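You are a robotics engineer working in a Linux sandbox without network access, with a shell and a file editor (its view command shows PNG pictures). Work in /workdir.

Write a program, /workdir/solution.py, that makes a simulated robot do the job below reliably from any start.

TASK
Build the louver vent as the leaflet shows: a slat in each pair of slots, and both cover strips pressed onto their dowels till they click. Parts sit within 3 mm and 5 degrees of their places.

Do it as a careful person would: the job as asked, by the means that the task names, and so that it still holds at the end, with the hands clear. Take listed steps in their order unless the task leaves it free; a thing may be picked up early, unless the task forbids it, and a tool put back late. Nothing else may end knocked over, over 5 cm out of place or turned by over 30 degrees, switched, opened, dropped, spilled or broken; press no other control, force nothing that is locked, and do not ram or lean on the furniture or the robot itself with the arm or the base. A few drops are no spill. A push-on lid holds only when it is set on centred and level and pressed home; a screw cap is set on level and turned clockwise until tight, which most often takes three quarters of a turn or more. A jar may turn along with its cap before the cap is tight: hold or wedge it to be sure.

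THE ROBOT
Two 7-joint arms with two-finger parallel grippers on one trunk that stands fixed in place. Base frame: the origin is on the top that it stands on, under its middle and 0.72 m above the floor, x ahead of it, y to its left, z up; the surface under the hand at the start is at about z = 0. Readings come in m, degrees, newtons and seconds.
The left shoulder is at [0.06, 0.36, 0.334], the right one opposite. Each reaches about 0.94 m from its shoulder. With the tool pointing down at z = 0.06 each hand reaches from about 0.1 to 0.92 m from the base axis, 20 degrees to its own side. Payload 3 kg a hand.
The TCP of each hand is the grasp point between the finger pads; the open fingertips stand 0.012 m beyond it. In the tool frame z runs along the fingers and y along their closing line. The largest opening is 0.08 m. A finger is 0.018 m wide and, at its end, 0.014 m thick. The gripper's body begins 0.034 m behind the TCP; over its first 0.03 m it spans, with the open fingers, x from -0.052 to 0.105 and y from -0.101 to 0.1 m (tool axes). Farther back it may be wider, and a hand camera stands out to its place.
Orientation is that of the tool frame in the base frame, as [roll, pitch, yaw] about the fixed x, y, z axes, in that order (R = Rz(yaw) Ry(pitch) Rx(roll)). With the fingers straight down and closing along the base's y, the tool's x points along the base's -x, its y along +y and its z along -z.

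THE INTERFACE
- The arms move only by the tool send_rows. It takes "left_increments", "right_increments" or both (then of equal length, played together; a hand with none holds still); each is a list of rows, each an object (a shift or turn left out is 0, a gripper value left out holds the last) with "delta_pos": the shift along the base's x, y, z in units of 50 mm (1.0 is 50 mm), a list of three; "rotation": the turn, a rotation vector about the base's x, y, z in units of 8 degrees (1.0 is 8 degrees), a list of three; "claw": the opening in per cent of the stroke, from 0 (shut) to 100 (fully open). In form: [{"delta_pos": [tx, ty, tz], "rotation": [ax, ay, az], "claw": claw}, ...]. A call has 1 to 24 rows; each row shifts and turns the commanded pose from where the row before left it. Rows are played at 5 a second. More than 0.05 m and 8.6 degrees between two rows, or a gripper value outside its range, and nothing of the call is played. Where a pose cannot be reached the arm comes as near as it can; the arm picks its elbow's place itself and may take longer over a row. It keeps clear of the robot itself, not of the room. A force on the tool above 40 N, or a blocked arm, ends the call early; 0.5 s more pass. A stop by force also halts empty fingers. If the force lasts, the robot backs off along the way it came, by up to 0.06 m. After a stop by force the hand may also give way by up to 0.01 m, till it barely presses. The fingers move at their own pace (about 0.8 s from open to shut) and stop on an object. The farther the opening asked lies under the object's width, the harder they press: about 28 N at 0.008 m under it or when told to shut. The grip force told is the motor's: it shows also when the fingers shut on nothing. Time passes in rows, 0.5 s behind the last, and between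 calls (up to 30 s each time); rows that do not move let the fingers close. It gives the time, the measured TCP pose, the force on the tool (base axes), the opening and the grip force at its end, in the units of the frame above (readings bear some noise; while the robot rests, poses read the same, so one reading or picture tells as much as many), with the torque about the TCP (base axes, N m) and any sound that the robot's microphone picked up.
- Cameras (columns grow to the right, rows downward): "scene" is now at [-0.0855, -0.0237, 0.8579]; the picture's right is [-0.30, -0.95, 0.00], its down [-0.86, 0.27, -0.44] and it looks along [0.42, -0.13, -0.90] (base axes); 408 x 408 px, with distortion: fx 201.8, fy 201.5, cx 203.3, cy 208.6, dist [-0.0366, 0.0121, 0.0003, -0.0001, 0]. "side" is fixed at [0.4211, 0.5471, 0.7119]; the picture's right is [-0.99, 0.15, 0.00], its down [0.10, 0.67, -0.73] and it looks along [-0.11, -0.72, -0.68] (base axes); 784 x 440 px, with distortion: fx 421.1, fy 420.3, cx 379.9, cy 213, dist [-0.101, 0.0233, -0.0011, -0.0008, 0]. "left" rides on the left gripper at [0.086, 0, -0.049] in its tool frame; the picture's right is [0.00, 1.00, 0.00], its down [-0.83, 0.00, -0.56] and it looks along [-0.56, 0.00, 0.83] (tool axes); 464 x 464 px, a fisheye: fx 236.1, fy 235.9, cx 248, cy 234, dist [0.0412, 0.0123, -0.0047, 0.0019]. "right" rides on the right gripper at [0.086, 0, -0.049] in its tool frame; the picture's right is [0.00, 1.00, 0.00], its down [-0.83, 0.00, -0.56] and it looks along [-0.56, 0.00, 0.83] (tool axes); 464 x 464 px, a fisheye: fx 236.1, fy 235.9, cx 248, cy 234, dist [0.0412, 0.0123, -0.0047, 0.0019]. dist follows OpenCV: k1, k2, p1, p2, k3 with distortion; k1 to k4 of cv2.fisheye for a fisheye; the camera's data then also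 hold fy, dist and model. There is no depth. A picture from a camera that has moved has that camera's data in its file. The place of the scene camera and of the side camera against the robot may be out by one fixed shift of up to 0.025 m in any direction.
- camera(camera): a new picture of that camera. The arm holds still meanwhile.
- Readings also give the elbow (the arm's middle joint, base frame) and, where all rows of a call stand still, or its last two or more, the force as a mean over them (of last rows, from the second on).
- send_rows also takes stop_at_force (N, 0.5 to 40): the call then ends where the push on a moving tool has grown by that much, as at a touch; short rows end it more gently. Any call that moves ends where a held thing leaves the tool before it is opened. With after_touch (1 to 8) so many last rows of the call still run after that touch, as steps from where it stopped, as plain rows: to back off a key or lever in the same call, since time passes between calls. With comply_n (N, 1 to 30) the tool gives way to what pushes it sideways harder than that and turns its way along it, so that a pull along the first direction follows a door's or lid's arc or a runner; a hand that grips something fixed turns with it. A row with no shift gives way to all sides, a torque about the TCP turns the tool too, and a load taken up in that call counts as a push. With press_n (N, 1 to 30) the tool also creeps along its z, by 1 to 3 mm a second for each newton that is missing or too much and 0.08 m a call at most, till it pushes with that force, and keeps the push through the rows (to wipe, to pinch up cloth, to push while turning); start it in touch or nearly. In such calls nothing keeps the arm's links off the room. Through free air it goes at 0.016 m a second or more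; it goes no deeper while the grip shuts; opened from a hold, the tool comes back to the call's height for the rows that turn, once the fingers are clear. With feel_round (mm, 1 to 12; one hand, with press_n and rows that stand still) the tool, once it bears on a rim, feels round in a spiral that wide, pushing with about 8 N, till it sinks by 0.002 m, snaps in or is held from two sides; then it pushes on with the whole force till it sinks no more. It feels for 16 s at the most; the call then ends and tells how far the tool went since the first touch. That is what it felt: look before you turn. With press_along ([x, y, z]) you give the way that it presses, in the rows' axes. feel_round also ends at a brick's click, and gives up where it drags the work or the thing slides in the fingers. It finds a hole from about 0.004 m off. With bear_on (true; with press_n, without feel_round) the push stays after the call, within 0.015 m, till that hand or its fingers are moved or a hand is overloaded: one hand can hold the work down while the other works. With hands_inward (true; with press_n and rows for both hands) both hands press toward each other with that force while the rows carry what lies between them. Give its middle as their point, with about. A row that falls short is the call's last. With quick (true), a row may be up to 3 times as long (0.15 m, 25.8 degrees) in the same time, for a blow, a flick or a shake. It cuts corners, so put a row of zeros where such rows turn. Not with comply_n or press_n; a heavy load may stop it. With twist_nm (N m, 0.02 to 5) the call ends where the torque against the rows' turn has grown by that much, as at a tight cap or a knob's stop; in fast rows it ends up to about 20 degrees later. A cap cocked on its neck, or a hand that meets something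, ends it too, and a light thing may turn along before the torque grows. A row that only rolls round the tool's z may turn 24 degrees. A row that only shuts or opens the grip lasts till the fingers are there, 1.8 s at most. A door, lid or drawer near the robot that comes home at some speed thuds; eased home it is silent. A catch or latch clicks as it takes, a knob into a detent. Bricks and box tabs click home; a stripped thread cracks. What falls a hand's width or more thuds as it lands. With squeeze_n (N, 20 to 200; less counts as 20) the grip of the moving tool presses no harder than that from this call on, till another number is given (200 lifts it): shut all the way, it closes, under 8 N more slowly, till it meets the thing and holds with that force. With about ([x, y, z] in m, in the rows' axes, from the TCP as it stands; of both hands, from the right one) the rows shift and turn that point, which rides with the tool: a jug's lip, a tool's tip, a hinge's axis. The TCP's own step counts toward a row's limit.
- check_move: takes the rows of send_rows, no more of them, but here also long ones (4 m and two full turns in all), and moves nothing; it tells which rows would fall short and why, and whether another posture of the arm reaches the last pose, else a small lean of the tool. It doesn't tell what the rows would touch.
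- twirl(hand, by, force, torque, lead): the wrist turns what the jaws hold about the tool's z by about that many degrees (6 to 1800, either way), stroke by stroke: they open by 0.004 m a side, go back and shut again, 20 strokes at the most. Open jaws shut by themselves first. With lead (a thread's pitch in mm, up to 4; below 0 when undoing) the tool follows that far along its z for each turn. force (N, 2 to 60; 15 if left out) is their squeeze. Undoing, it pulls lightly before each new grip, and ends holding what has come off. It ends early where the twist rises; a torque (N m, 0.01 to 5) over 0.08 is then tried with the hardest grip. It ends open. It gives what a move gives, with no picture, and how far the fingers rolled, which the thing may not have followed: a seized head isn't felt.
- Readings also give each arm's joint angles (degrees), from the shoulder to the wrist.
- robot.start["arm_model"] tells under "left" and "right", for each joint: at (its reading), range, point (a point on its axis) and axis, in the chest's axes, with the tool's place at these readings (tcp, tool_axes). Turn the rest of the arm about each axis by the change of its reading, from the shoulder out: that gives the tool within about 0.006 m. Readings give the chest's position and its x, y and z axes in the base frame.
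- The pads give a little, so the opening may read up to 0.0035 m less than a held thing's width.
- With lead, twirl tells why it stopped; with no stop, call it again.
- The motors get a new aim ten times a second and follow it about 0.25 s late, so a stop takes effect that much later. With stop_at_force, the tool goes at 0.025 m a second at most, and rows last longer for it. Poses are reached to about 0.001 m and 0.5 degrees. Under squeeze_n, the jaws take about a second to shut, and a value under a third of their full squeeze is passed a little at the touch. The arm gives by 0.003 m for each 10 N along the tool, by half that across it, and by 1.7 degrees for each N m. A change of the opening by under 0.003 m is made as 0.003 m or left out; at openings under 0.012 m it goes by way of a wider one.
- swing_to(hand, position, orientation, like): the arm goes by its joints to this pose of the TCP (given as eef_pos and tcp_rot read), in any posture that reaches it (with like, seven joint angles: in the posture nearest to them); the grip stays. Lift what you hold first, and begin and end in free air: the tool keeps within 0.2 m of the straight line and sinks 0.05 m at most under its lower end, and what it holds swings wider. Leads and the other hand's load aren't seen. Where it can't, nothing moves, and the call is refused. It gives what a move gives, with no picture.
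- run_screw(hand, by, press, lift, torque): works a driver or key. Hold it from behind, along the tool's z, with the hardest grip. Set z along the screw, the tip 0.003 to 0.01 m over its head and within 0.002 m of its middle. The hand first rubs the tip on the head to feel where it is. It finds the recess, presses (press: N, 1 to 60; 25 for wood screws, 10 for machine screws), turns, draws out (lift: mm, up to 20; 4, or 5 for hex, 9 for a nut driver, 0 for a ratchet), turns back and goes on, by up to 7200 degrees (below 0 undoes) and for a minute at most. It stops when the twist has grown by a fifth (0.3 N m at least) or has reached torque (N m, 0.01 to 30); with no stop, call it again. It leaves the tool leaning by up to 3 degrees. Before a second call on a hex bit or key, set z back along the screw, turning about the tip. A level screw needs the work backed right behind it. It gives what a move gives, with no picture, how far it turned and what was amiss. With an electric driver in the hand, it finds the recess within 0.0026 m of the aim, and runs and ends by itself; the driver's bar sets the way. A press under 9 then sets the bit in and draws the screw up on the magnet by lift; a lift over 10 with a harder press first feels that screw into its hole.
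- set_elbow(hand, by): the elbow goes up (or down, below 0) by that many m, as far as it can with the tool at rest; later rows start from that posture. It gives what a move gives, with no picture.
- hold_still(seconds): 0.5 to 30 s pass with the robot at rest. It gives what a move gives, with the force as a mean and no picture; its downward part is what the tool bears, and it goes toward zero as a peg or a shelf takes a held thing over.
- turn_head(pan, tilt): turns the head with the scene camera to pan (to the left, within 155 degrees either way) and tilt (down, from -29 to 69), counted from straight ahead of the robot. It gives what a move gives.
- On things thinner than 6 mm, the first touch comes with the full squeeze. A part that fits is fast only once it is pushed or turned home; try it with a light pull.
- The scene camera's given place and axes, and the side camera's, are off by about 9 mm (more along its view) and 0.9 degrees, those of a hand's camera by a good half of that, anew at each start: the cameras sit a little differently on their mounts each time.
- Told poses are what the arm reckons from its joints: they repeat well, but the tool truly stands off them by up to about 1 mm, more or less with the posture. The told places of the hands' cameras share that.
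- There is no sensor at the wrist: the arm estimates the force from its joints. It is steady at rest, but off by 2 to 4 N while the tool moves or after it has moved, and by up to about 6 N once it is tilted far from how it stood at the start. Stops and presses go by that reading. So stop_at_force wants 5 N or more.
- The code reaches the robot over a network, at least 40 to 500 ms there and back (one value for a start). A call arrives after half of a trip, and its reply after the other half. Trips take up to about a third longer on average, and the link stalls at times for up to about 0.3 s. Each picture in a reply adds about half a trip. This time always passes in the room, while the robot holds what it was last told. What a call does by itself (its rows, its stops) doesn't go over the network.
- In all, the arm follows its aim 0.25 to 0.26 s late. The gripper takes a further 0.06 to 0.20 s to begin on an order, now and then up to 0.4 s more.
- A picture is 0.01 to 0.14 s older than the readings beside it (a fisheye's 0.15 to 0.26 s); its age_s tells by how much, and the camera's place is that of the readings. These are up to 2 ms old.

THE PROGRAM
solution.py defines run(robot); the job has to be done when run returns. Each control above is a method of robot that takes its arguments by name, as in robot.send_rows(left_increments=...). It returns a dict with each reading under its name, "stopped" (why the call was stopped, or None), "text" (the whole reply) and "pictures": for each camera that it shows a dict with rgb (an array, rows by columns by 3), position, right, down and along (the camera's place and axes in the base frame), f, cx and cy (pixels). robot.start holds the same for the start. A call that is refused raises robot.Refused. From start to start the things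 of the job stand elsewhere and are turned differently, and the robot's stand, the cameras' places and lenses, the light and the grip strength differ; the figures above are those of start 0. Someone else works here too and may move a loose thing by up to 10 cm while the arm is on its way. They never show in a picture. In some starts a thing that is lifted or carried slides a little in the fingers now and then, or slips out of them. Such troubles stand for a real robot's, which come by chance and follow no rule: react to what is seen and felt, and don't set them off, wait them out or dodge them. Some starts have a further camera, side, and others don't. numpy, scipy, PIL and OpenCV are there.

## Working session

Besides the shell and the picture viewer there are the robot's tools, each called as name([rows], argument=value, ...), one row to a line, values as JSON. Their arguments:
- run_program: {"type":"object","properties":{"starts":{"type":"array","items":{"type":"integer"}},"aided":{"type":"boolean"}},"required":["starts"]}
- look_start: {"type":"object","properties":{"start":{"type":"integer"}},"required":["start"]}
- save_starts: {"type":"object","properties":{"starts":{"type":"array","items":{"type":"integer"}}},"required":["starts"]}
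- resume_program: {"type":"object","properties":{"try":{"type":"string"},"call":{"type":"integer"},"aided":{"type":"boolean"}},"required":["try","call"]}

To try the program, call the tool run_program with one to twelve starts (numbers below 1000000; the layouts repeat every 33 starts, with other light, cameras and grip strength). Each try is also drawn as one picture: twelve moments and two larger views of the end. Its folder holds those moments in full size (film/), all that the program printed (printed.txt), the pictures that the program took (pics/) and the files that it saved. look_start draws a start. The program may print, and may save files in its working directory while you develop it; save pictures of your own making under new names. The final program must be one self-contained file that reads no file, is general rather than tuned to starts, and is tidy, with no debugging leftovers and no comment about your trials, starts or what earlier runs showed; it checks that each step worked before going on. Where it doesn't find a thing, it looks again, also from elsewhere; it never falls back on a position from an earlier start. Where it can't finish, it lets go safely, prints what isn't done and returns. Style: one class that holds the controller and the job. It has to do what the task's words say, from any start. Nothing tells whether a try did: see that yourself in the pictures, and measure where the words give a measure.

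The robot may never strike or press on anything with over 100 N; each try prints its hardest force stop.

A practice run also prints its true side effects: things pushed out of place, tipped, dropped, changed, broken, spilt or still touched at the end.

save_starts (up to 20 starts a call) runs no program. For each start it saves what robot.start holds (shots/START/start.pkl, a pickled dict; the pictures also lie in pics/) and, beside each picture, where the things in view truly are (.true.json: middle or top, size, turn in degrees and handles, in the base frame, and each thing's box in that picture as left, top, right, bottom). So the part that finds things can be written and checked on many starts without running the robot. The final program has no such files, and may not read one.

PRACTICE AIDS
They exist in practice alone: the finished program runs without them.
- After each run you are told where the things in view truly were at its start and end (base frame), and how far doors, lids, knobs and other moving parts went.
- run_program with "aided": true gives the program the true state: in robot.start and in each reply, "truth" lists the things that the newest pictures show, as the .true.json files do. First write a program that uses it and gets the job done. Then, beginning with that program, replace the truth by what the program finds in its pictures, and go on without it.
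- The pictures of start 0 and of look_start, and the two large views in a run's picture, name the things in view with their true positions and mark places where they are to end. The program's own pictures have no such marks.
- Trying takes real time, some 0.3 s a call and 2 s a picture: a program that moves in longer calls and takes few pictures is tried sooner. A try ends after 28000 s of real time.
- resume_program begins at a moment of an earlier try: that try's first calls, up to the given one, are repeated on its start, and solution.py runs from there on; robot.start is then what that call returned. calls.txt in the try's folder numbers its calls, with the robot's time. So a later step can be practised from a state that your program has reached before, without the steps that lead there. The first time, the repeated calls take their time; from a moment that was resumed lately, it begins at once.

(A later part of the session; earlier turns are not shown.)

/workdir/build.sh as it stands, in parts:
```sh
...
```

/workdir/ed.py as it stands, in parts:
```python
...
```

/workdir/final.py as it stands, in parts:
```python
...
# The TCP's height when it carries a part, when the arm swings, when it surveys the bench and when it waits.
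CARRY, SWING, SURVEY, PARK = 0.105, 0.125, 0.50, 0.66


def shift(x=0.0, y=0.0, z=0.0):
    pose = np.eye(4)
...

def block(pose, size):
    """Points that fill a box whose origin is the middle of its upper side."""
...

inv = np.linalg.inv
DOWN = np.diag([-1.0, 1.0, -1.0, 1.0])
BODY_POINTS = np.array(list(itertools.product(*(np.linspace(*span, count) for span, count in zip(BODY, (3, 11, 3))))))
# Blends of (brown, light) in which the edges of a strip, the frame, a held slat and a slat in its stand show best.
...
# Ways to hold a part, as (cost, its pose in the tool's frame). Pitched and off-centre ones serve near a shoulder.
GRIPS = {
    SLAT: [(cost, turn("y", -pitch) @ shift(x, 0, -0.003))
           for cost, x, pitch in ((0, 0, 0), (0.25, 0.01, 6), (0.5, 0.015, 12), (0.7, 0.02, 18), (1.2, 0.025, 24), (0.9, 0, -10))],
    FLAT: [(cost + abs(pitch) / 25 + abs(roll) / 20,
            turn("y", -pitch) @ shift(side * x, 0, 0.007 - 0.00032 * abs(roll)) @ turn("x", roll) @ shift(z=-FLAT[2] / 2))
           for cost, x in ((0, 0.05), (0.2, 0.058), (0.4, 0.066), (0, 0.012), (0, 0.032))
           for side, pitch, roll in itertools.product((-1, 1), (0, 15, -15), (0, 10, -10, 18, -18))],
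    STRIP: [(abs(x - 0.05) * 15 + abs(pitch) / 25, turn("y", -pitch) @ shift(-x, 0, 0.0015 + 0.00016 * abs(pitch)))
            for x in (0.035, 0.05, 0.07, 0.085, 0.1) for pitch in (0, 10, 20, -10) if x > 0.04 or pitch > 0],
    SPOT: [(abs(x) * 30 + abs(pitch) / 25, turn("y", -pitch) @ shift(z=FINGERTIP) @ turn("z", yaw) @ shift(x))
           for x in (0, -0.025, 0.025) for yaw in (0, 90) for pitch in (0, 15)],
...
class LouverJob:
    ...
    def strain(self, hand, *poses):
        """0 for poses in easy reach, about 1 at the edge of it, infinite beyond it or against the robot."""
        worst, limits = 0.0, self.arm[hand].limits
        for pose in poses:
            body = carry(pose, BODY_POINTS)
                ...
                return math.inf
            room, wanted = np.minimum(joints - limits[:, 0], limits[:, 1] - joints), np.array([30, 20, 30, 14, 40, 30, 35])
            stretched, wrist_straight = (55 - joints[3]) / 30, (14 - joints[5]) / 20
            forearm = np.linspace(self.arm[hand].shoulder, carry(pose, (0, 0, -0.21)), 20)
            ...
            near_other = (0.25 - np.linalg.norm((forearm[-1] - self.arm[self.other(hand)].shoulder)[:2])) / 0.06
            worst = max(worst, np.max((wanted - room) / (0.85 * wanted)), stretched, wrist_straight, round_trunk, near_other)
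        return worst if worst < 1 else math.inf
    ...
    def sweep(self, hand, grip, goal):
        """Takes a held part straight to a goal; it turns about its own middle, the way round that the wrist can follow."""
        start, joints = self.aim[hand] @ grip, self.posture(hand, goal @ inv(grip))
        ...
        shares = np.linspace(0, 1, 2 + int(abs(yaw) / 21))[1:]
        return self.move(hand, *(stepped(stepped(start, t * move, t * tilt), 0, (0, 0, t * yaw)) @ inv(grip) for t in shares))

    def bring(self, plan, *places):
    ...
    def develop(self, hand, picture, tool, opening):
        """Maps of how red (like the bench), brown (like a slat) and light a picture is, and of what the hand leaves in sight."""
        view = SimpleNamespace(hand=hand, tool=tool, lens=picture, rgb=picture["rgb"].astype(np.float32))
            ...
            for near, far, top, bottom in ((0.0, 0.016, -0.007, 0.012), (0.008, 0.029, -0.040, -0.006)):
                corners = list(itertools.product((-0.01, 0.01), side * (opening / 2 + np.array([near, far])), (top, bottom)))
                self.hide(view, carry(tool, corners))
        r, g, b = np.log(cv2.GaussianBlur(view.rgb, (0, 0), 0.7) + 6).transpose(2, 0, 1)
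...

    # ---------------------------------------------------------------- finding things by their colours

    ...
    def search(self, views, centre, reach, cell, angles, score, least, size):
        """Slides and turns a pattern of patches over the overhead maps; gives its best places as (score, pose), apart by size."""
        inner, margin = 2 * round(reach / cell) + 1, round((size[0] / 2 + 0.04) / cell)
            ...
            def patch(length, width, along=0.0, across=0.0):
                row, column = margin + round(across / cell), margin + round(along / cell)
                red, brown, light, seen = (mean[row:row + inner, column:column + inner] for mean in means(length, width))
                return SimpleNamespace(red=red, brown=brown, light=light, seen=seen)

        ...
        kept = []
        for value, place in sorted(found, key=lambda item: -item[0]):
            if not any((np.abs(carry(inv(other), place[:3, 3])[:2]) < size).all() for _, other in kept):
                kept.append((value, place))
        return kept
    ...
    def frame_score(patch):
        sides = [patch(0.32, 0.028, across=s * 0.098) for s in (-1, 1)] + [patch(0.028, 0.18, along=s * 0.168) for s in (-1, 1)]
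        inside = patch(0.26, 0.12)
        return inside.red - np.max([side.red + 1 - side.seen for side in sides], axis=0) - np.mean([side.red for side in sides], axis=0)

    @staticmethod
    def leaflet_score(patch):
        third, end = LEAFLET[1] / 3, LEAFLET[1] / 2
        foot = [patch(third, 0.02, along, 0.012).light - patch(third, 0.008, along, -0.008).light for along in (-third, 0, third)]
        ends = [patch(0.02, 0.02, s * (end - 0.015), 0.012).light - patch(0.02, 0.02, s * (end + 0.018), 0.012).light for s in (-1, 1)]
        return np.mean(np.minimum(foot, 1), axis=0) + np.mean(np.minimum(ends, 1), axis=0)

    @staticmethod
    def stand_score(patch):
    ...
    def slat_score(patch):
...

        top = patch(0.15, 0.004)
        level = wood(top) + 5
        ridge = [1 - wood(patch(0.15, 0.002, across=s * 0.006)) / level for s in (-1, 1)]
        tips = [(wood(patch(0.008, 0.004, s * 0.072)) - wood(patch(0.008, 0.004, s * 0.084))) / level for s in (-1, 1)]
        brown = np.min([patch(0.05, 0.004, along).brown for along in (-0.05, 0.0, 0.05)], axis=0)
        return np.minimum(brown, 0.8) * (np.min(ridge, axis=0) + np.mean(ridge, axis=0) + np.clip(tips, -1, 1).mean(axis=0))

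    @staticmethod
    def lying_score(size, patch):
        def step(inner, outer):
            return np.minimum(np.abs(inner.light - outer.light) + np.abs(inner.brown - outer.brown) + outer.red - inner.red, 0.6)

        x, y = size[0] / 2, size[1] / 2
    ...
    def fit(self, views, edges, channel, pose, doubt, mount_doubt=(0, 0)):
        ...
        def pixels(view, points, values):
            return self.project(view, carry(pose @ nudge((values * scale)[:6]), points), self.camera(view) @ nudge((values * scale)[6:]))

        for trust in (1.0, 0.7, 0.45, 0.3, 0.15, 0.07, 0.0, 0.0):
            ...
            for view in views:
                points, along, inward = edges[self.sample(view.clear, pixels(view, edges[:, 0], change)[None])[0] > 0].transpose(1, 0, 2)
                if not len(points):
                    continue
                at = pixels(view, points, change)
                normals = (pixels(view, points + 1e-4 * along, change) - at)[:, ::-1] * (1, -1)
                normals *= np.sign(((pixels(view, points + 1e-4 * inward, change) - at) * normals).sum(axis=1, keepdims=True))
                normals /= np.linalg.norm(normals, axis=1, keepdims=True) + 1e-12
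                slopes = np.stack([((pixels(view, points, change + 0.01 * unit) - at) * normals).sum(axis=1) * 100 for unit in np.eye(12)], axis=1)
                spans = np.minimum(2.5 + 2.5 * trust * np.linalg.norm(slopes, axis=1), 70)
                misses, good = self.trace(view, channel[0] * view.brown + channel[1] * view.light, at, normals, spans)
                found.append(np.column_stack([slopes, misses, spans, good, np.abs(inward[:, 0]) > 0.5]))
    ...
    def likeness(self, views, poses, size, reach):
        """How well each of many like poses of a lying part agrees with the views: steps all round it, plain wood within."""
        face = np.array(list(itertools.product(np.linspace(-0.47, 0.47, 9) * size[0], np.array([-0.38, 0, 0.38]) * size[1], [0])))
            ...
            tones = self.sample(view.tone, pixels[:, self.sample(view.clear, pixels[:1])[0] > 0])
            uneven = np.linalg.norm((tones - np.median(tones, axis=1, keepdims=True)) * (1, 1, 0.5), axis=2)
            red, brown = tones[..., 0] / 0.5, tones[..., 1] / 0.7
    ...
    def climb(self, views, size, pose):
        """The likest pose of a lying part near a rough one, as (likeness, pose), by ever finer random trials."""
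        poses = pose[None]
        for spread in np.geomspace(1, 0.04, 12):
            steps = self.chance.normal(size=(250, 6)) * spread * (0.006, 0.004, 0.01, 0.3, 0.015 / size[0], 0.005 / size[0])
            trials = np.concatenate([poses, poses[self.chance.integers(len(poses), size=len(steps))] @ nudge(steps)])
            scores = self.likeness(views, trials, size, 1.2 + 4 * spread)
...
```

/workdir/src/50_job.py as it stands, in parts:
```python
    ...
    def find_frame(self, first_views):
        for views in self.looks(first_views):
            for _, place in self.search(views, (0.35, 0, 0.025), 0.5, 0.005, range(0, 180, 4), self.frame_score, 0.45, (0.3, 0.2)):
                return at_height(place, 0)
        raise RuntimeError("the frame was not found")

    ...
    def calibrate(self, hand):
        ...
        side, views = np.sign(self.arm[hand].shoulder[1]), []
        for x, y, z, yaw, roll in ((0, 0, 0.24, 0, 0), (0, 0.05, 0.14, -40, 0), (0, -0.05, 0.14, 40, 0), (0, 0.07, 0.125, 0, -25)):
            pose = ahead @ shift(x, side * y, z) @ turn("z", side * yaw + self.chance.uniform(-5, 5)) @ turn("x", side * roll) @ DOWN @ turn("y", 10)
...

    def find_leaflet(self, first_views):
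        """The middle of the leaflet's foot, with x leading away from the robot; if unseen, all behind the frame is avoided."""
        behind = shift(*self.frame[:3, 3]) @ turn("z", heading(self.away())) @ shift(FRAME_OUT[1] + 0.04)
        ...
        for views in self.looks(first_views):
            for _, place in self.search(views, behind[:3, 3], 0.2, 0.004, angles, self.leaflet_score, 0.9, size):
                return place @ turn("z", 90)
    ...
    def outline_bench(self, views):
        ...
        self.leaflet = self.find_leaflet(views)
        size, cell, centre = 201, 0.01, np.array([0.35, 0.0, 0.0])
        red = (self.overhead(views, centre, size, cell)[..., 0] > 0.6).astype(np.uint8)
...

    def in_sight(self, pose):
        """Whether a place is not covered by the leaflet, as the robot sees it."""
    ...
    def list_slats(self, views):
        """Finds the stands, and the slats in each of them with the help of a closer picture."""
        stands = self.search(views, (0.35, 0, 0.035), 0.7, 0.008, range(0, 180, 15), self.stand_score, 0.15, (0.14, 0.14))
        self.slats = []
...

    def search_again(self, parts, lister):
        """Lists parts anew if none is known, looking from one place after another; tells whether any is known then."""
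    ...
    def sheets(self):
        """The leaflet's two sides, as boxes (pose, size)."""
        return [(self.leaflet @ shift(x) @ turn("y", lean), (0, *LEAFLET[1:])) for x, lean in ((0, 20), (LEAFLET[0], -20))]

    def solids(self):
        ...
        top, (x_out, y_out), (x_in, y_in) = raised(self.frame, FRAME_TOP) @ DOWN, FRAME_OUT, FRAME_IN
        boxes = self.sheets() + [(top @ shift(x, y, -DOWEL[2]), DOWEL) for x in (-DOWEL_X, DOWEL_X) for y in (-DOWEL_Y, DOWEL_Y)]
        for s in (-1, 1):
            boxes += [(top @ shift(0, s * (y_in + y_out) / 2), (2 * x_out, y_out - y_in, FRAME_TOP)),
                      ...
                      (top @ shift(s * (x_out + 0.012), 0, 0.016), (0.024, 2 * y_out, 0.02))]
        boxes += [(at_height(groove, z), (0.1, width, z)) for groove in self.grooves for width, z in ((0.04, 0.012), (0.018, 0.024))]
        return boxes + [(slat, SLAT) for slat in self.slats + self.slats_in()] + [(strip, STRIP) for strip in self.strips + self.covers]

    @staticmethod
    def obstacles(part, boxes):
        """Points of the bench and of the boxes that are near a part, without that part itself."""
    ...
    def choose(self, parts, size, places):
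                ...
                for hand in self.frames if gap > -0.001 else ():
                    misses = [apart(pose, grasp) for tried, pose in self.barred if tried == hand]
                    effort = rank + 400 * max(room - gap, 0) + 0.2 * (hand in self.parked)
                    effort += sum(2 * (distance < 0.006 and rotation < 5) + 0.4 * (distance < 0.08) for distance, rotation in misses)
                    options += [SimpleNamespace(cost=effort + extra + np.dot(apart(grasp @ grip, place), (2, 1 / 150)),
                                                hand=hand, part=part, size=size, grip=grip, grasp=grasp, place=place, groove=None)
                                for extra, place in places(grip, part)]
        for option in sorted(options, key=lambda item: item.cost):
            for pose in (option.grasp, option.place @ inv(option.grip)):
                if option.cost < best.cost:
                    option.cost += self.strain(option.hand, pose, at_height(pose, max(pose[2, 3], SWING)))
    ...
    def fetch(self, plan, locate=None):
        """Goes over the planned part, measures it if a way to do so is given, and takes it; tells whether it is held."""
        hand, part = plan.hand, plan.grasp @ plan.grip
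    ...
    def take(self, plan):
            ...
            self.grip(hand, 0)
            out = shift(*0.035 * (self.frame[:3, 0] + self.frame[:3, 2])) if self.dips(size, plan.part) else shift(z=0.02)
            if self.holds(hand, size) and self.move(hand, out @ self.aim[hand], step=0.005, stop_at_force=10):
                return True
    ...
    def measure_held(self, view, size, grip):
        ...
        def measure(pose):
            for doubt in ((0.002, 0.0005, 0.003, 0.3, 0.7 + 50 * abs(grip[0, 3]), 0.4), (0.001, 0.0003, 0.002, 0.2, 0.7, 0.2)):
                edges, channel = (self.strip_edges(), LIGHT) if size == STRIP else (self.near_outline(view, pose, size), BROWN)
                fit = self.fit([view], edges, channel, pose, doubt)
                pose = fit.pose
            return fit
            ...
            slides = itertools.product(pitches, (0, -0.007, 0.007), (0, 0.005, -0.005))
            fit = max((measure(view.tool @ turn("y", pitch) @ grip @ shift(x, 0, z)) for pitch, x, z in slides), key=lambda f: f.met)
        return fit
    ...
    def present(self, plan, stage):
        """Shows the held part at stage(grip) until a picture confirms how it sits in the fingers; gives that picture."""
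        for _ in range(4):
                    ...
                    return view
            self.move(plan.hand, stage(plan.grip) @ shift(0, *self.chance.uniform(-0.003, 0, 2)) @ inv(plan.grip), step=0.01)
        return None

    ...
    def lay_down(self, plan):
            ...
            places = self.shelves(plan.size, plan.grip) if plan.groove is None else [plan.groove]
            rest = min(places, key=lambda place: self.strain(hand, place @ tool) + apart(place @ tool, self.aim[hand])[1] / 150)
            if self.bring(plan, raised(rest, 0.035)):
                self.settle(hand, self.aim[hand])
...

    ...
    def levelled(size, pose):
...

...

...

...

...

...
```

```bash
cd /workdir && cp -r src src_bak9 && cat > e63.py <<'E'
from ed import *
# ---- head
sub(H,'''def block(pose, size):''','''def level(pose, z):
    """The pose with the same place and heading at a height, with its z straight up."""
    return shift(*pose[:2, 3], z) @ turn("z", heading(pose[:, 0]))


def block(pose, size):''')
sub(H,'''inv = np.linalg.inv
DOWN = np.diag([-1.0, 1.0, -1.0, 1.0])
''','''def best_of(fits):
    return max(fits, key=lambda fit: fit.met)


inv = np.linalg.inv
# Two ways to turn z down: with x reversed, and with x kept.
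DOWN, OVER = turn("y", 180), turn("x", 180)
''')
cut(H,'GRIPS = {','    STRIP: [(abs','''GRIPS = {
    SLAT: [(cost, turn("y", -pitch) @ shift(x, 0, -0.003))
           for cost, x, pitch in ((0, 0, 0), (0.25, 0.01, 6), (0.5, 0.015, 12),
                                  (0.7, 0.02, 18), (1.2, 0.025, 24), (0.9, 0, -10))],
    FLAT: [(cost + abs(pitch) / 25 + abs(roll) / 20,
            turn("y", -pitch) @ shift(side * x, 0, 0.007 - 0.00032 * abs(roll))
            @ turn("x", roll) @ shift(z=-FLAT[2] / 2))
           for cost, x in ((0, 0.05), (0.2, 0.058), (0.4, 0.066), (0, 0.012), (0, 0.032))
           for side, pitch, roll in itertools.product((-1, 1), (0, 15, -15), (0, 10, -10, 18, -18))],
''')
# ---- arm
sub(A,'''        worst, limits = 0.0, self.arm[hand].limits
''','''        worst, limits, wanted = 0.0, self.arm[hand].limits, np.array([30, 20, 30, 14, 40, 30, 35])
''')
sub(A,'''            room, wanted = np.minimum(joints - limits[:, 0], limits[:, 1] - joints), np.array([30, 20, 30, 14, 40, 30, 35])
''','''            near_limit = np.max(1 - np.minimum(joints - limits[:, 0], limits[:, 1] - joints) / wanted) / 0.85
''')
sub(A,'np.max((wanted - room) / (0.85 * wanted)), stretched','near_limit, stretched')
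sub(A,'''"""Takes a held part straight to a goal; it turns about its own middle, the way round that the wrist can follow."""''','''"""Takes a held part straight to a goal, turning it about its middle the way that the wrist can follow."""''')
sub(A,'''        return self.move(hand, *(stepped(stepped(start, t * move, t * tilt), 0, (0, 0, t * yaw)) @ inv(grip) for t in shares))
''','''        path = [stepped(stepped(start, share * move, share * tilt), 0, (0, 0, share * yaw)) for share in shares]
        return self.move(hand, *(pose @ inv(grip) for pose in path))
''')
# ---- vision
sub(V,'''"""Maps of how red (like the bench), brown (like a slat) and light a picture is, and of what the hand leaves in sight."""''','''"""Maps of how red (like the bench), brown (like a slat) and light a picture is, and of where it is clear."""''')
sub(V,'''                corners = list(itertools.product((-0.01, 0.01), side * (opening / 2 + np.array([near, far])), (top, bottom)))
                self.hide(view, carry(tool, corners))''','''                finger = (-0.01, 0.01), side * (opening / 2 + np.array([near, far])), (top, bottom)
                self.hide(view, carry(tool, list(itertools.product(*finger))))''')
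sub(V,'''"""Slides and turns a pattern of patches over the overhead maps; gives its best places as (score, pose), apart by size."""''','''"""Slides and turns a pattern over the overhead maps; gives its best places, apart by a size, best first."""''')
sub(V,'''                red, brown, light, seen = (mean[row:row + inner, column:column + inner] for mean in means(length, width))
''','''                window = np.s_[row:row + inner, column:column + inner]
                red, brown, light, seen = (mean[window] for mean in means(length, width))
''')
sub(V,'''        for value, place in sorted(found, key=lambda item: -item[0]):
            if not any((np.abs(carry(inv(other), place[:3, 3])[:2]) < size).all() for _, other in kept):
                kept.append((value, place))''','''        for _, place in sorted(found, key=lambda item: -item[0]):
            if not any((np.abs(carry(inv(other), place[:3, 3])[:2]) < size).all() for other in kept):
                kept.append(place)''')
cut(V,'        sides = [patch(0.32, 0.028','    @staticmethod\n    def leaflet_score','''        sides = [patch(0.32, 0.028, across=s * 0.098) for s in (-1, 1)]
        sides += [patch(0.028, 0.18, along=s * 0.168) for s in (-1, 1)]
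        worst = np.max([side.red + 1 - side.seen for side in sides], axis=0)
        return patch(0.26, 0.12).red - worst - np.mean([side.red for side in sides], axis=0)

''')
cut(V,'        foot = [patch(third','        return np.mean(np.minimum(foot','''        foot = [patch(third, 0.02, along, 0.012).light - patch(third, 0.008, along, -0.008).light
                for along in (-third, 0, third)]
        ends = [patch(0.02, 0.02, s * (end - 0.015), 0.012).light - patch(0.02, 0.02, s * (end + 0.018), 0.012).light
                for s in (-1, 1)]
''')
sub(V,'''        top = patch(0.15, 0.004)
        level = wood(top) + 5
        ridge = [1 - wood(patch(0.15, 0.002, across=s * 0.006)) / level for s in (-1, 1)]
        tips = [(wood(patch(0.008, 0.004, s * 0.072)) - wood(patch(0.008, 0.004, s * 0.084))) / level for s in (-1, 1)]
''','''        top = wood(patch(0.15, 0.004)) + 5
        ridge = [1 - wood(patch(0.15, 0.002, across=s * 0.006)) / top for s in (-1, 1)]
        tips = [(wood(patch(0.008, 0.004, s * 0.072)) - wood(patch(0.008, 0.004, s * 0.084))) / top for s in (-1, 1)]
''')
sub(V,'''        return np.minimum(brown, 0.8) * (np.min(ridge, axis=0) + np.mean(ridge, axis=0) + np.clip(tips, -1, 1).mean(axis=0))
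''','''        shape = np.min(ridge, axis=0) + np.mean(ridge, axis=0) + np.clip(tips, -1, 1).mean(axis=0)
        return np.minimum(brown, 0.8) * shape
''')
sub(V,'''            return np.minimum(np.abs(inner.light - outer.light) + np.abs(inner.brown - outer.brown) + outer.red - inner.red, 0.6)
''','''            change = np.abs(inner.light - outer.light) + np.abs(inner.brown - outer.brown)
            return np.minimum(change + outer.red - inner.red, 0.6)
''')
sub(V,'''            return self.project(view, carry(pose @ nudge((values * scale)[:6]), points), self.camera(view) @ nudge((values * scale)[6:]))
''','''            moved, remounted = nudge((values * scale).reshape(2, 6))
            return self.project(view, carry(pose @ moved, points), self.camera(view) @ remounted)
''')
sub(V,'''                points, along, inward = edges[self.sample(view.clear, pixels(view, edges[:, 0], change)[None])[0] > 0].transpose(1, 0, 2)
''','''                points, along, inward = edges[self.visible(view, pixels(view, edges[:, 0], change))].transpose(1, 0, 2)
''')
cut(V,'                normals = (pixels(view, points + 1e-4 * along','                normals /= np','''                tangents, inner = (pixels(view, points + 1e-4 * way, change) - at for way in (along, inward))
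                normals = tangents[:, ::-1] * (1, -1)
                normals *= np.sign((inner * normals).sum(axis=1, keepdims=True))
''')
sub(V,'''                slopes = np.stack([((pixels(view, points, change + 0.01 * unit) - at) * normals).sum(axis=1) * 100 for unit in np.eye(12)], axis=1)
''','''                slopes = np.stack([((pixels(view, points, change + 0.01 * unit) - at) * normals).sum(axis=1) * 100
                                   for unit in np.eye(12)], axis=1)
''')
sub(V,'''    # ---------------------------------------------------------------- finding things by''','''    def visible(self, view, pixels):
        return self.sample(view.clear, pixels[None])[0] > 0

    # ---------------------------------------------------------------- finding things by''')
cut(V,'        """How well each of many like poses','            uneven = np','''        """How well each of many like poses of a lying part suits the views: steps all round it, plain wood within."""
        face = np.array(list(itertools.product(np.linspace(-0.47, 0.47, 9), (-0.38, 0, 0.38), [0]))) * size
        points, scores = face @ poses[:, :3, :3].transpose(0, 2, 1) + poses[:, None, :3, 3], []
        for view in views:
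            edges, pixels = self.outline(view, poses[0], size, (4, 12)), self.project(view, points)
            seen = self.visible(view, self.project(view, carry(poses[0], edges[:, 0]))).reshape(-1, 4).all(axis=1)
            if seen.sum() < 5:
                continue
            steps = np.minimum(self.contrast(view, poses, edges, reach), 0.6)
            steps = steps.reshape(len(poses), -1, 4).mean(axis=2)[:, seen]
            tones = self.sample(view.tone, pixels[:, self.visible(view, pixels[0])])
''')
sub(V,'''        poses = pose[None]
''','''        poses, doubt = pose[None], (0.006, 0.004, 0.01, 0.3, 0.015 / size[0], 0.005 / size[0])
''')
sub(V,'* spread * (0.006, 0.004, 0.01, 0.3, 0.015 / size[0], 0.005 / size[0])\n            trials','* spread * doubt\n            trials')
# ---- job
cut(J,'            for _, place in self.search(views, (0.35, 0, 0.025)','        raise RuntimeError("the frame was not found")','''            for place in self.search(views, (*MIDDLE, 0.025), 0.5, 0.005, range(0, 180, 4),
                                     self.frame_score, 0.45, (0.3, 0.2)):
                return at_height(place, 0)
''')
sub(H,'''CARRY, SWING, SURVEY, PARK = 0.105, 0.125, 0.50, 0.66
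''','''CARRY, SWING, SURVEY, PARK = 0.105, 0.125, 0.50, 0.66
# The middle of what the arms can reach, round which the bench is searched.
MIDDLE = (0.35, 0.0)
''')
cut(J,'        for x, y, z, yaw, roll in ((0, 0, 0.24','    def find_leaflet','''        for y, z, yaw, roll in ((0, 0.24, 0, 0), (0.05, 0.14, -40, 0), (-0.05, 0.14, 40, 0), (0.07, 0.125, 0, -25)):
            spot = ahead @ shift(0, side * y, z) @ turn("z", side * yaw + self.chance.uniform(-5, 5))
            pose = spot @ turn("x", side * roll) @ DOWN @ turn("y", 10)
            if self.strain(hand, pose) < math.inf and self.travel(hand, pose):
                views.append(self.look(hand))
        top, angles = carry(self.frame, (0, 0, 0.025)), heading(self.frame[:, 0]) + np.arange(-6, 7)
        if found := views and self.search(views[:1], top, 0.05, 0.002, angles, self.frame_score, 0.3, (0.3, 0.2)):
            mount = self.mount[hand]
            fit = best_of(self.align(views, mount, at_height(found[0], 0) @ turn("z", flip)) for flip in (0, 180))
            self.mount[hand] = fit.mount if fit.met > 0.72 else mount
            if fit.met > 0.72:
                self.frame = self.frames[hand] = fit.pose

    def align(self, views, mount, place):
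        """Fits the frame from a rough place, and the camera's mount along with it."""
        hand, edges = views[0].hand, self.frame_edges()
        self.mount[hand] = mount
        sight = carry(place, (0, 0, FRAME_TOP)) - self.camera(views[0])[:3, 3]
        starts = [shift(*(0.004 * self.away() - depth * sight / sight[2])) @ place
                  for depth in np.arange(-0.02, 0.031, 0.005)]
        fit = best_of(self.fit(views[:1], edges, PALE, start, (0.004, 0.004, 0.004, 0.7, 0.7, 1)) for start in starts)
        self.mount[hand] = inv(views[0].tool) @ raised(self.camera(views[0]), -fit.pose[2, 3])
        for play in (0.003, 0.001):
            doubt = play, play, 0.0001, 0.02, 0.02, 100 * play
            fit = self.fit(views, edges, PALE, level(fit.pose, 0), doubt, (play, 170 * play))
            fit.mount = self.mount[hand] = self.mount[hand] @ fit.mount
        return fit

''')
sub(J,'''"""The middle of the leaflet's foot, with x leading away from the robot; if unseen, all behind the frame is avoided."""''','''"""The middle of the leaflet's foot, with x away from the robot; if unseen, all behind the frame is avoided."""''')
sub(J,'for _, place in self.search(views, behind','for place in self.search(views, behind')
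cut(J,'        size, cell, centre = 201','    def in_sight','''        size, cell = 201, 0.01
        red = (self.overhead(views, (*MIDDLE, 0), size, cell)[..., 0] > 0.6).astype(np.uint8)
        red = cv2.morphologyEx(red, cv2.MORPH_OPEN, np.ones((3, 3)))
        patches = cv2.findContours(red, cv2.RETR_EXTERNAL, cv2.CHAIN_APPROX_NONE)[0]
        points = np.concatenate([patch for patch in patches if cv2.contourArea(patch) > 100])
        self.bench = ((cv2.convexHull(points) - (size - 1) / 2) * cell + MIDDLE).astype(np.float32)

    def inland(self, pose):
        """How far a place lies within the bench's outline."""
        return cv2.pointPolygonTest(self.bench, tuple(pose[:2, 3]), True)

    def on_bench(self, pose):
        """Whether a place is on the bench, and neither on the frame nor on or behind the leaflet."""
        on_frame = (np.abs(carry(inv(self.frame), pose[:3, 3])[:2]) < (0.2, 0.13)).all()
        return not on_frame and self.in_sight(pose) and self.inland(pose) > 0.02

''')
cut(J,'        stands = self.search(views','    def search_again','''        self.slats, angles = [], range(0, 180, 3)
        stands = self.search(views, (*MIDDLE, 0.035), 0.7, 0.008, angles[::5], self.stand_score, 0.15, (0.14, 0.14))
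        for stand in list(filter(self.on_bench, stands))[:2]:
            centre = at_height(stand, SLAT_TOP)[:3, 3]
            close = self.look_round(centre, [(*self.chance.uniform(-0.015, 0.015, 2), 0.22)])
            least = 0.8 if close else 0.5
            for place in self.search(views + close, centre, 0.15, 0.0015, angles, self.slat_score, least, (0.13, 0.025)):
                if self.on_bench(place) and all(apart(place, known)[0] > 0.025 for known in self.slats):
                    self.slats.append(place @ DOWN)
        self.grooves += [slat for slat in self.slats if all(apart(slat, groove)[0] > 0.02 for groove in self.grooves)]

    def list_strips(self, views):
        centre, angles = (*MIDDLE, STRIP[2]), range(0, 180, 2)
        found = self.search(views, centre, 0.7, 0.004, angles, self.strip_score, 0.7, (0.3, 0.024))
        self.strips = [place @ DOWN for place in found if self.on_bench(place)][:2 - len(self.covers)]

''')
sub(J,'''        return [(self.leaflet @ shift(x) @ turn("y", lean), (0, *LEAFLET[1:])) for x, lean in ((0, 20), (LEAFLET[0], -20))]
''','''        depth, width, height = LEAFLET
        return [(self.leaflet @ shift(x) @ turn("y", lean), (0, width, height)) for x, lean in ((0, 20), (depth, -20))]
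''')
sub(J,'''        boxes = self.sheets() + [(top @ shift(x, y, -DOWEL[2]), DOWEL) for x in (-DOWEL_X, DOWEL_X) for y in (-DOWEL_Y, DOWEL_Y)]
''','''        boxes = [(top @ shift(x, y, -DOWEL[2]), DOWEL) for x in (-DOWEL_X, DOWEL_X) for y in (-DOWEL_Y, DOWEL_Y)]
''')
cut(J,'        boxes += [(at_height(groove, z)','    @staticmethod\n    def clearance','''        for groove in self.grooves:
            boxes += [(at_height(groove, z), (0.1, width, z)) for width, z in ((0.04, 0.012), (0.018, 0.024))]
        boxes += [(slat, SLAT) for slat in self.slats + self.slats_in()]
        return self.sheets() + boxes + [(strip, STRIP) for strip in self.strips + self.covers]

    @staticmethod
    def obstacles(part, boxes):
        """Points of the bench and of the boxes that are near a part, without that part itself."""
        bench = shift(*part[:2, 3]), (0.3, 0.3, 0)
        points = np.concatenate([block(pose, size) for pose, size in [bench, *boxes] if pose is not part])
        return points[np.linalg.norm(points - part[:3, 3], axis=1) < 0.26]

''')
cut(J,'                    misses = [apart(pose, grasp)','        for option in sorted(options','''                    effort = rank + 400 * max(room - gap, 0) + 0.2 * (hand in self.parked)
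                    for distance, rotation in (apart(pose, grasp) for tried, pose in self.barred if tried == hand):
                        effort += 2 * (distance < 0.006 and rotation < 5) + 0.4 * (distance < 0.08)
                    for extra, place in places(grip, part):
                        cost = effort + extra + np.dot(apart(grasp @ grip, place), (2, 1 / 150))
                        options.append(SimpleNamespace(
                            cost=cost, hand=hand, part=part, size=size, grip=grip, grasp=grasp, place=place, groove=None))
''')
sub(J,'''"""Goes over the planned part, measures it if a way to do so is given, and takes it; tells whether it is held."""''','''"""Goes over the planned part, measures it if told how to, and takes it; tells whether it is held."""''')
sub(J,'''            out = shift(*0.035 * (self.frame[:3, 0] + self.frame[:3, 2])) if self.dips(size, plan.part) else shift(z=0.02)
            if self.holds(hand, size) and self.move(hand, out @ self.aim[hand], step=0.005, stop_at_force=10):''','''            out = 0.035 * (self.frame[:3, 0] + self.frame[:3, 2]) if self.dips(size, plan.part) else (0, 0, 0.02)
            if self.holds(hand, size) and self.move(hand, shift(*out) @ self.aim[hand], step=0.005, stop_at_force=10):''')
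cut(J,'            for doubt in ((0.002, 0.0005, 0.003','                pose = fit.pose','''            swing = 0.7 + 50 * abs(grip[0, 3])
            for doubt in ((0.002, 0.0005, 0.003, 0.3, swing, 0.4), (0.001, 0.0003, 0.002, 0.2, 0.7, 0.2)):
                edges = self.strip_edges() if size == STRIP else self.near_outline(view, pose, size)
                fit = self.fit([view], edges, LIGHT if size == STRIP else BROWN, pose, doubt)
''')
sub(J,'''fit = max((measure(view.tool @ turn("y", pitch) @ grip @ shift(x, 0, z)) for pitch, x, z in slides), key=lambda f: f.met)''','''fit = best_of(measure(view.tool @ turn("y", pitch) @ grip @ shift(x, 0, z)) for pitch, x, z in slides)''')
sub(J,'''until a picture confirms how it sits in the fingers; gives that picture."""''','''until a picture confirms how it is held; gives that picture."""''')
sub(J,'''            self.move(plan.hand, stage(plan.grip) @ shift(0, *self.chance.uniform(-0.003, 0, 2)) @ inv(plan.grip), step=0.01)
''','''            aside = shift(0, *self.chance.uniform(-0.003, 0, 2))
            self.move(plan.hand, stage(plan.grip) @ aside @ inv(plan.grip), step=0.01)
''')
sub(J,'''            rest = min(places, key=lambda place: self.strain(hand, place @ tool) + apart(place @ tool, self.aim[hand])[1] / 150)
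            if self.bring(plan, raised(rest, 0.035)):''','''            costs = [self.strain(hand, place @ tool) + apart(place @ tool, self.aim[hand])[1] / 150 for place in places]
            if self.bring(plan, raised(places[np.argmin(costs)], 0.035)):''')
sub(J,'''        return any(self.coincide(FLAT, self.as_flat(slat), pose, (0.04, 0.013, 0.011)) for slat in self.slats + self.slats_in())
''','''        slats = map(self.as_flat, self.slats + self.slats_in())
        return any(self.coincide(FLAT, slat, pose, (0.04, 0.013, 0.011)) for slat in slats)
''')
sub(J,'''        x, y, z = carry(pose, (0, 0, size[2] / 2))
        for floor in (0, FRAME_TOP):
            if abs(z - floor - size[2] / 2) < 0.003 and pose[2, 2] < -0.97 and abs(pose[2, 0]) < 0.05:
                return shift(x, y, floor + size[2]) @ turn("z", heading(pose[:, 0])) @ turn("x", 180)''','''        middle = pose @ shift(z=size[2] / 2)
        for floor in (0, FRAME_TOP):
            if abs(middle[2, 3] - floor - size[2] / 2) < 0.003 and pose[2, 2] < -0.97 and abs(pose[2, 0]) < 0.05:
                return level(middle, floor + size[2]) @ OVER''')
cut(J,'    def find_stray(self','    def drag(self','''    def guesses(self, views, size, expected):
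        """Rough poses that a stray part may have: lying at some height, or for a slat standing or in a berth."""
        (x, y, _), angles, poses = expected[:3, 3], range(0, 180, 3), [expected]
        score = functools.partial(self.lying_score, size)
        for view, z in itertools.product(views[::2], (0.008, 0.028, 0.048)):
            found = self.search([view], (x, y, z), 0.17, 0.002, angles, score, 0.1, (0.85 * size[0], 0.008))
            poses += [place @ DOWN for place in found[:5]]
        if size == FLAT:
            for z in (SLAT[2], SLAT_TOP, FRAME_TOP + SLAT[2]):
                found = self.search(views[:1], (x, y, z), 0.12, 0.0015, angles, self.slat_score, 0.42, (0.13, 0.012))
                standing = [self.as_flat(place @ DOWN) for place in found]
                poses += [pose for pose in standing if not self.accounted_for(FLAT, pose)][:2]
            poses += [self.as_flat(berth) for berth in self.berths() if apart(berth, expected)[0] < 0.22]
        return poses

    def find_stray(self, size, expected):
        """The pose of a slat or strip that lies astray near an expected one, or None."""
        views = self.look_round(expected[:3, 3])
        if len(views) > 1:
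            fits = [self.climb(views, size, guess) for guess in self.guesses(views, size, expected)]
            merit, pose = max(((self.merit(size, *fit), fit[1]) for fit in fits), key=lambda item: item[0])
            if merit > 0.25:
                return self.levelled(size, pose)
        self.searched.append(expected)
        return None

    def suspect_place(self, size):
        """The likeliest place on the whole bench for a missing part, among those not searched yet."""
        score = functools.partial(self.lying_score, size)
        for place in self.search(self.survey(), (*MIDDLE, 0.02), 0.7, 0.005, range(0, 180, 5), score, 0.05, (0.1, 0.1)):
            fresh = all(np.linalg.norm((place - other)[:2, 3]) > 0.06 for other in self.searched)
            if fresh and self.in_sight(place) and self.inland(place) > 0:
                return place @ DOWN
        raise RuntimeError("a part is missing")

''')
cut(J,'        """Draws a part that the fingers','        way = min((carry','''        """Draws a hemmed-in part into the open under the shut fingertips; gives its new pose."""
        spot, room = level(pose, pose[2, 3]) @ DOWN, (size[0] / 2 + 0.003, size[1] / 2 + 0.02)
        points = self.obstacles(spot, self.solids())
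        points = points[points[:, 2] > 0.003]
        robot = np.array([(0, 0), *(arm.shoulder[:2] for arm in self.arm.values())])

        def crowding(way):
            local = [np.abs(carry(inv(shift(*share * way) @ spot), points)[:, :2]) for share in (0.3, 0.6, 1)]
            nearness = np.sum(np.linalg.norm(robot - (spot[:3, 3] + way)[:2], axis=1) ** -2)
            return nearness + sum((near < room).all(axis=1).sum() for near in local)

''')
sub(J,'''"""Picks a lying part up by a plan, or drags it if there is none or that has failed twice; tells whether it is held."""''','''"""Picks a lying part up, or drags it if there is no plan or two have failed; tells whether it is held."""''')
sub(J,'''"""Passes a slat that is held by its edges to the other hand, which takes it by its faces; gives the new plan."""''','''"""Passes a slat, held by its edges, to the other hand, which takes it by its faces; gives the new plan."""''')
sub(J,'''                _, place = min(self.slat_places(grip), key=lambda item: item[0] + self.strain(taker, item[1] @ inv(grip)))
''','''                places = self.slat_places(grip)
                _, place = min(places, key=lambda item: item[0] + self.strain(taker, item[1] @ inv(grip)))
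''')
sub(J,'''        return frame @ shift(HOME_X - slot * SLOT_PITCH, 0, HOME_Z) @ turn("y", 45) @ turn("z", 90) @ DOWN @ shift(z=-SLAT[2] / 2)
''','''        """The pose of a slat that is all the way in its slots."""
        middle = frame @ shift(HOME_X - slot * SLOT_PITCH, 0, HOME_Z)
        return middle @ turn("y", 45) @ turn("z", 90) @ DOWN @ shift(z=-SLAT[2] / 2)
''')
cut(J,'        angles = heading(expected[:, 0]) + np.arange(-9','        if not plan:\n            self.lost = self.put_off','''        angles, doubt = heading(expected[:, 0]) + np.arange(-9, 10, 1.5), (0.002, 0.001, 0.0002, 0.05, 0.05, 1)
        for place in self.search([view], expected[:3, 3], 0.02, 0.001, angles, self.slat_score, 0.6, (0.13, 0.025)):
            poses = [place @ OVER @ shift(x) for x in (0, -0.007, 0.007)]
            fit = best_of(self.fit([view], self.outline(view, pose, SLAT), WOOD, pose, doubt) for pose in poses)
            if fit.met > 0.35:
                return level(fit.pose, SLAT_TOP) @ OVER
        return None

    def fetch_slat(self):
        """Takes a slat from a stand and gives its plan. Failing, it lists them anew or looks round, by turns."""
        known = self.search_again(lambda: self.slats, self.list_slats)
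        plan = known and self.choose(self.slats, SLAT, self.slat_places)
''')
sub(J,'''"""Sets the held slat's edge into the mouths, easing an end that catches, and lets it slide home; tells whether it did."""''','''"""Sets the held slat's edge into the mouths, easing an end that catches; tells whether it was let go there."""''')
sub(J,'''            aside = np.sign(push @ mouth[:3, 0]) * mouth[:3, 0]
            self.move(hand, *(shift(*way * aside) @ self.aim[hand] for way in (0.001, 0.002, 0.002, 0.002, 0.0005, 0.0005)))
''','''            aside = 0.002 * np.sign(push @ mouth[:3, 0]) * mouth[:3, 0]
            self.move(hand, *(shift(*share * aside) @ self.aim[hand] for share in (0.5, 1, 1, 1, 0.25, 0.25)))
''')
cut(J,'            push = rigid([tilted','                self.move(hand, push, step','''            upright = [tilted[:3, 0] * (1, 1, 0), tilted[:3, 1] * (1, 1, 0), (0, 0, -1)]
            push = rigid(upright, (*top[:2, 3], FRAME_TOP + FINGERTIP))
            approach = raised(push, 0.04), shift(*-0.014 * top[:3, 2]) @ push
            self.grip(hand, 0)
            if self.strain(hand, push) < math.inf and self.move(hand, *approach):
''')
cut(J,'        angles = heading(expected[:, 0]) + np.arange(-6, 7)','    def strip_places','''        angles, doubt = heading(expected[:, 0]) + np.arange(-6, 7), (0.004, 0.002, 0.0005, 0.1, 0.1, 1)
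        for place in self.search([view], expected[:3, 3], 0.025, 0.002, angles, self.strip_score, 0.3, (0.3, 0.024)):
            fit = self.fit([view], self.strip_edges(), LIGHT, place @ OVER, doubt)
            if fit.met > 0.45:
                return level(fit.pose, STRIP[2]) @ OVER
        return None

''')
sub(J,'''"""Takes a strip from the bench; gives the plan for it, or None. Failing, it lists them anew or looks round, by turns."""''','''"""Takes a strip from the bench and gives its plan. Failing, it lists them anew or looks round, by turns."""''')
sub(J,'''"""Lowers the held strip over both dowels, feeling for them if need be, and lets it go; gives its seat, or None."""''','''"""Lowers the held strip over both dowels, feeling for them if need be; gives its seat if it was let go."""''')
sub(J,'''            print(f"Not finished, {reason}: {len(self.empty)} slats and {2 - len(self.covers)} cover strips are not in place.")''','''            print(f"Not finished, {reason}.")
            print(f"{len(self.empty)} slats and {2 - len(self.covers)} cover strips are not in place.")''')
E
python3 e63.py; ./build.sh final; awk 'length>120{print FILENAME":"FNR": "$0}' src/10_head.py src/30_arm.py src/40_vision.py src/50_job.py; grep -n "_, place in self.search\|found\[0\]\[1\]\|for _, place in found" final.py
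```

```text
1442 final.py
src/50_job.py:107:             for place in self.search(views + close, centre, 0.15, 0.0015, angles, self.slat_score, least, (0.13, 0.025)):
src/50_job.py:179:                             cost=cost, hand=hand, part=part, size=size, grip=grip, grasp=grasp, place=place, groove=None))
```

```bash
cd /workdir && cat > e64.py <<'E'
from ed import *
sub(J,'''            least = 0.8 if close else 0.5
            for place in self.search(views + close, centre, 0.15, 0.0015, angles, self.slat_score, least, (0.13, 0.025)):''','''            least, size = 0.8 if close else 0.5, (0.13, 0.025)
            for place in self.search(views + close, centre, 0.15, 0.0015, angles, self.slat_score, least, size):''')
sub(J,'''                        options.append(SimpleNamespace(
                            cost=cost, hand=hand, part=part, size=size, grip=grip, grasp=grasp, place=place, groove=None))''','''                        options.append(SimpleNamespace(cost=cost, hand=hand, part=part, size=size,
                                                       grip=grip, grasp=grasp, place=place, groove=None))''')
E
python3 e64.py; ./build.sh final; cat > lint.py <<'E'
import ast,builtins,sys,re
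src=open('final.py').read(); t=ast.parse(src)
top=set(dir(builtins))
for n in t.body:
    if isinstance(n,(ast.Import,ast.ImportFrom)): top|={a.asname or a.name for a in n.names}
    elif isinstance(n,(ast.FunctionDef,ast.ClassDef)): top.add(n.name)
    elif isinstance(n,ast.Assign): top|={x.id for tg in n.targets for x in ast.walk(tg) if isinstance(x,ast.Name)}
def check(f):
    st={x.id for x in ast.walk(f) if isinstance(x,ast.Name) and isinstance(x.ctx,ast.Store)}
    args={x.arg for x in ast.walk(f) if isinstance(x,ast.arg)}|{x.name for x in ast.walk(f) if isinstance(x,(ast.FunctionDef,ast.ExceptHandler))}
    ld={x.id for x in ast.walk(f) if isinstance(x,ast.Name) and isinstance(x.ctx,ast.Load)}
    for k in ld-st-args-top: print('undefined',f.name,k)
    for k in st-ld-{'_'}: print('unused',f.name,k)
    for k in (st|{x.arg for x in ast.walk(f) if isinstance(x,ast.arg)})&top: print('shadows',f.name,k)
meths=set()
for n in t.body:
    if isinstance(n,ast.FunctionDef): check(n)
    if isinstance(n,ast.ClassDef):
        for f in n.body:
            if isinstance(f,ast.FunctionDef): check(f); meths.add(f.name)
attrs={x.attr for x in ast.walk(t) if isinstance(x,ast.Attribute) and isinstance(x.value,ast.Name) and x.value.id=='self'}
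stored={x.attr for x in ast.walk(t) if isinstance(x,ast.Attribute) and isinstance(x.ctx,ast.Store)}
print('unknown attrs',attrs-meths-stored,'unused methods',meths-attrs)
print('unused top',[k for k in top-set(dir(builtins)) if len(re.findall(r'\b'+k+r'\b',src))<2], 'long',sum(len(l)>120 for l in src.split('\n')))
E
python3 lint.py
```

```text
1442 final.py
unknown attrs set() unused methods {'run', '__init__'}
unused top [] long 0
```

```bash
cd /workdir && ./build.sh 'limit=2000' && cat > chk.py <<'E'
import sys,glob,os
for p in sys.argv[1:]:
    for r in sorted(glob.glob(f'runs/{p}*')): print(r, os.listdir(r)[:8]); break
E
python3 chk.py 035
```

```text
1442 final.py
runs/035_start35 ['film', 'calls.txt', 'solution.py', 'events.txt', 'printed.txt', 'pics', 'log.pkl', 'film.png']
```

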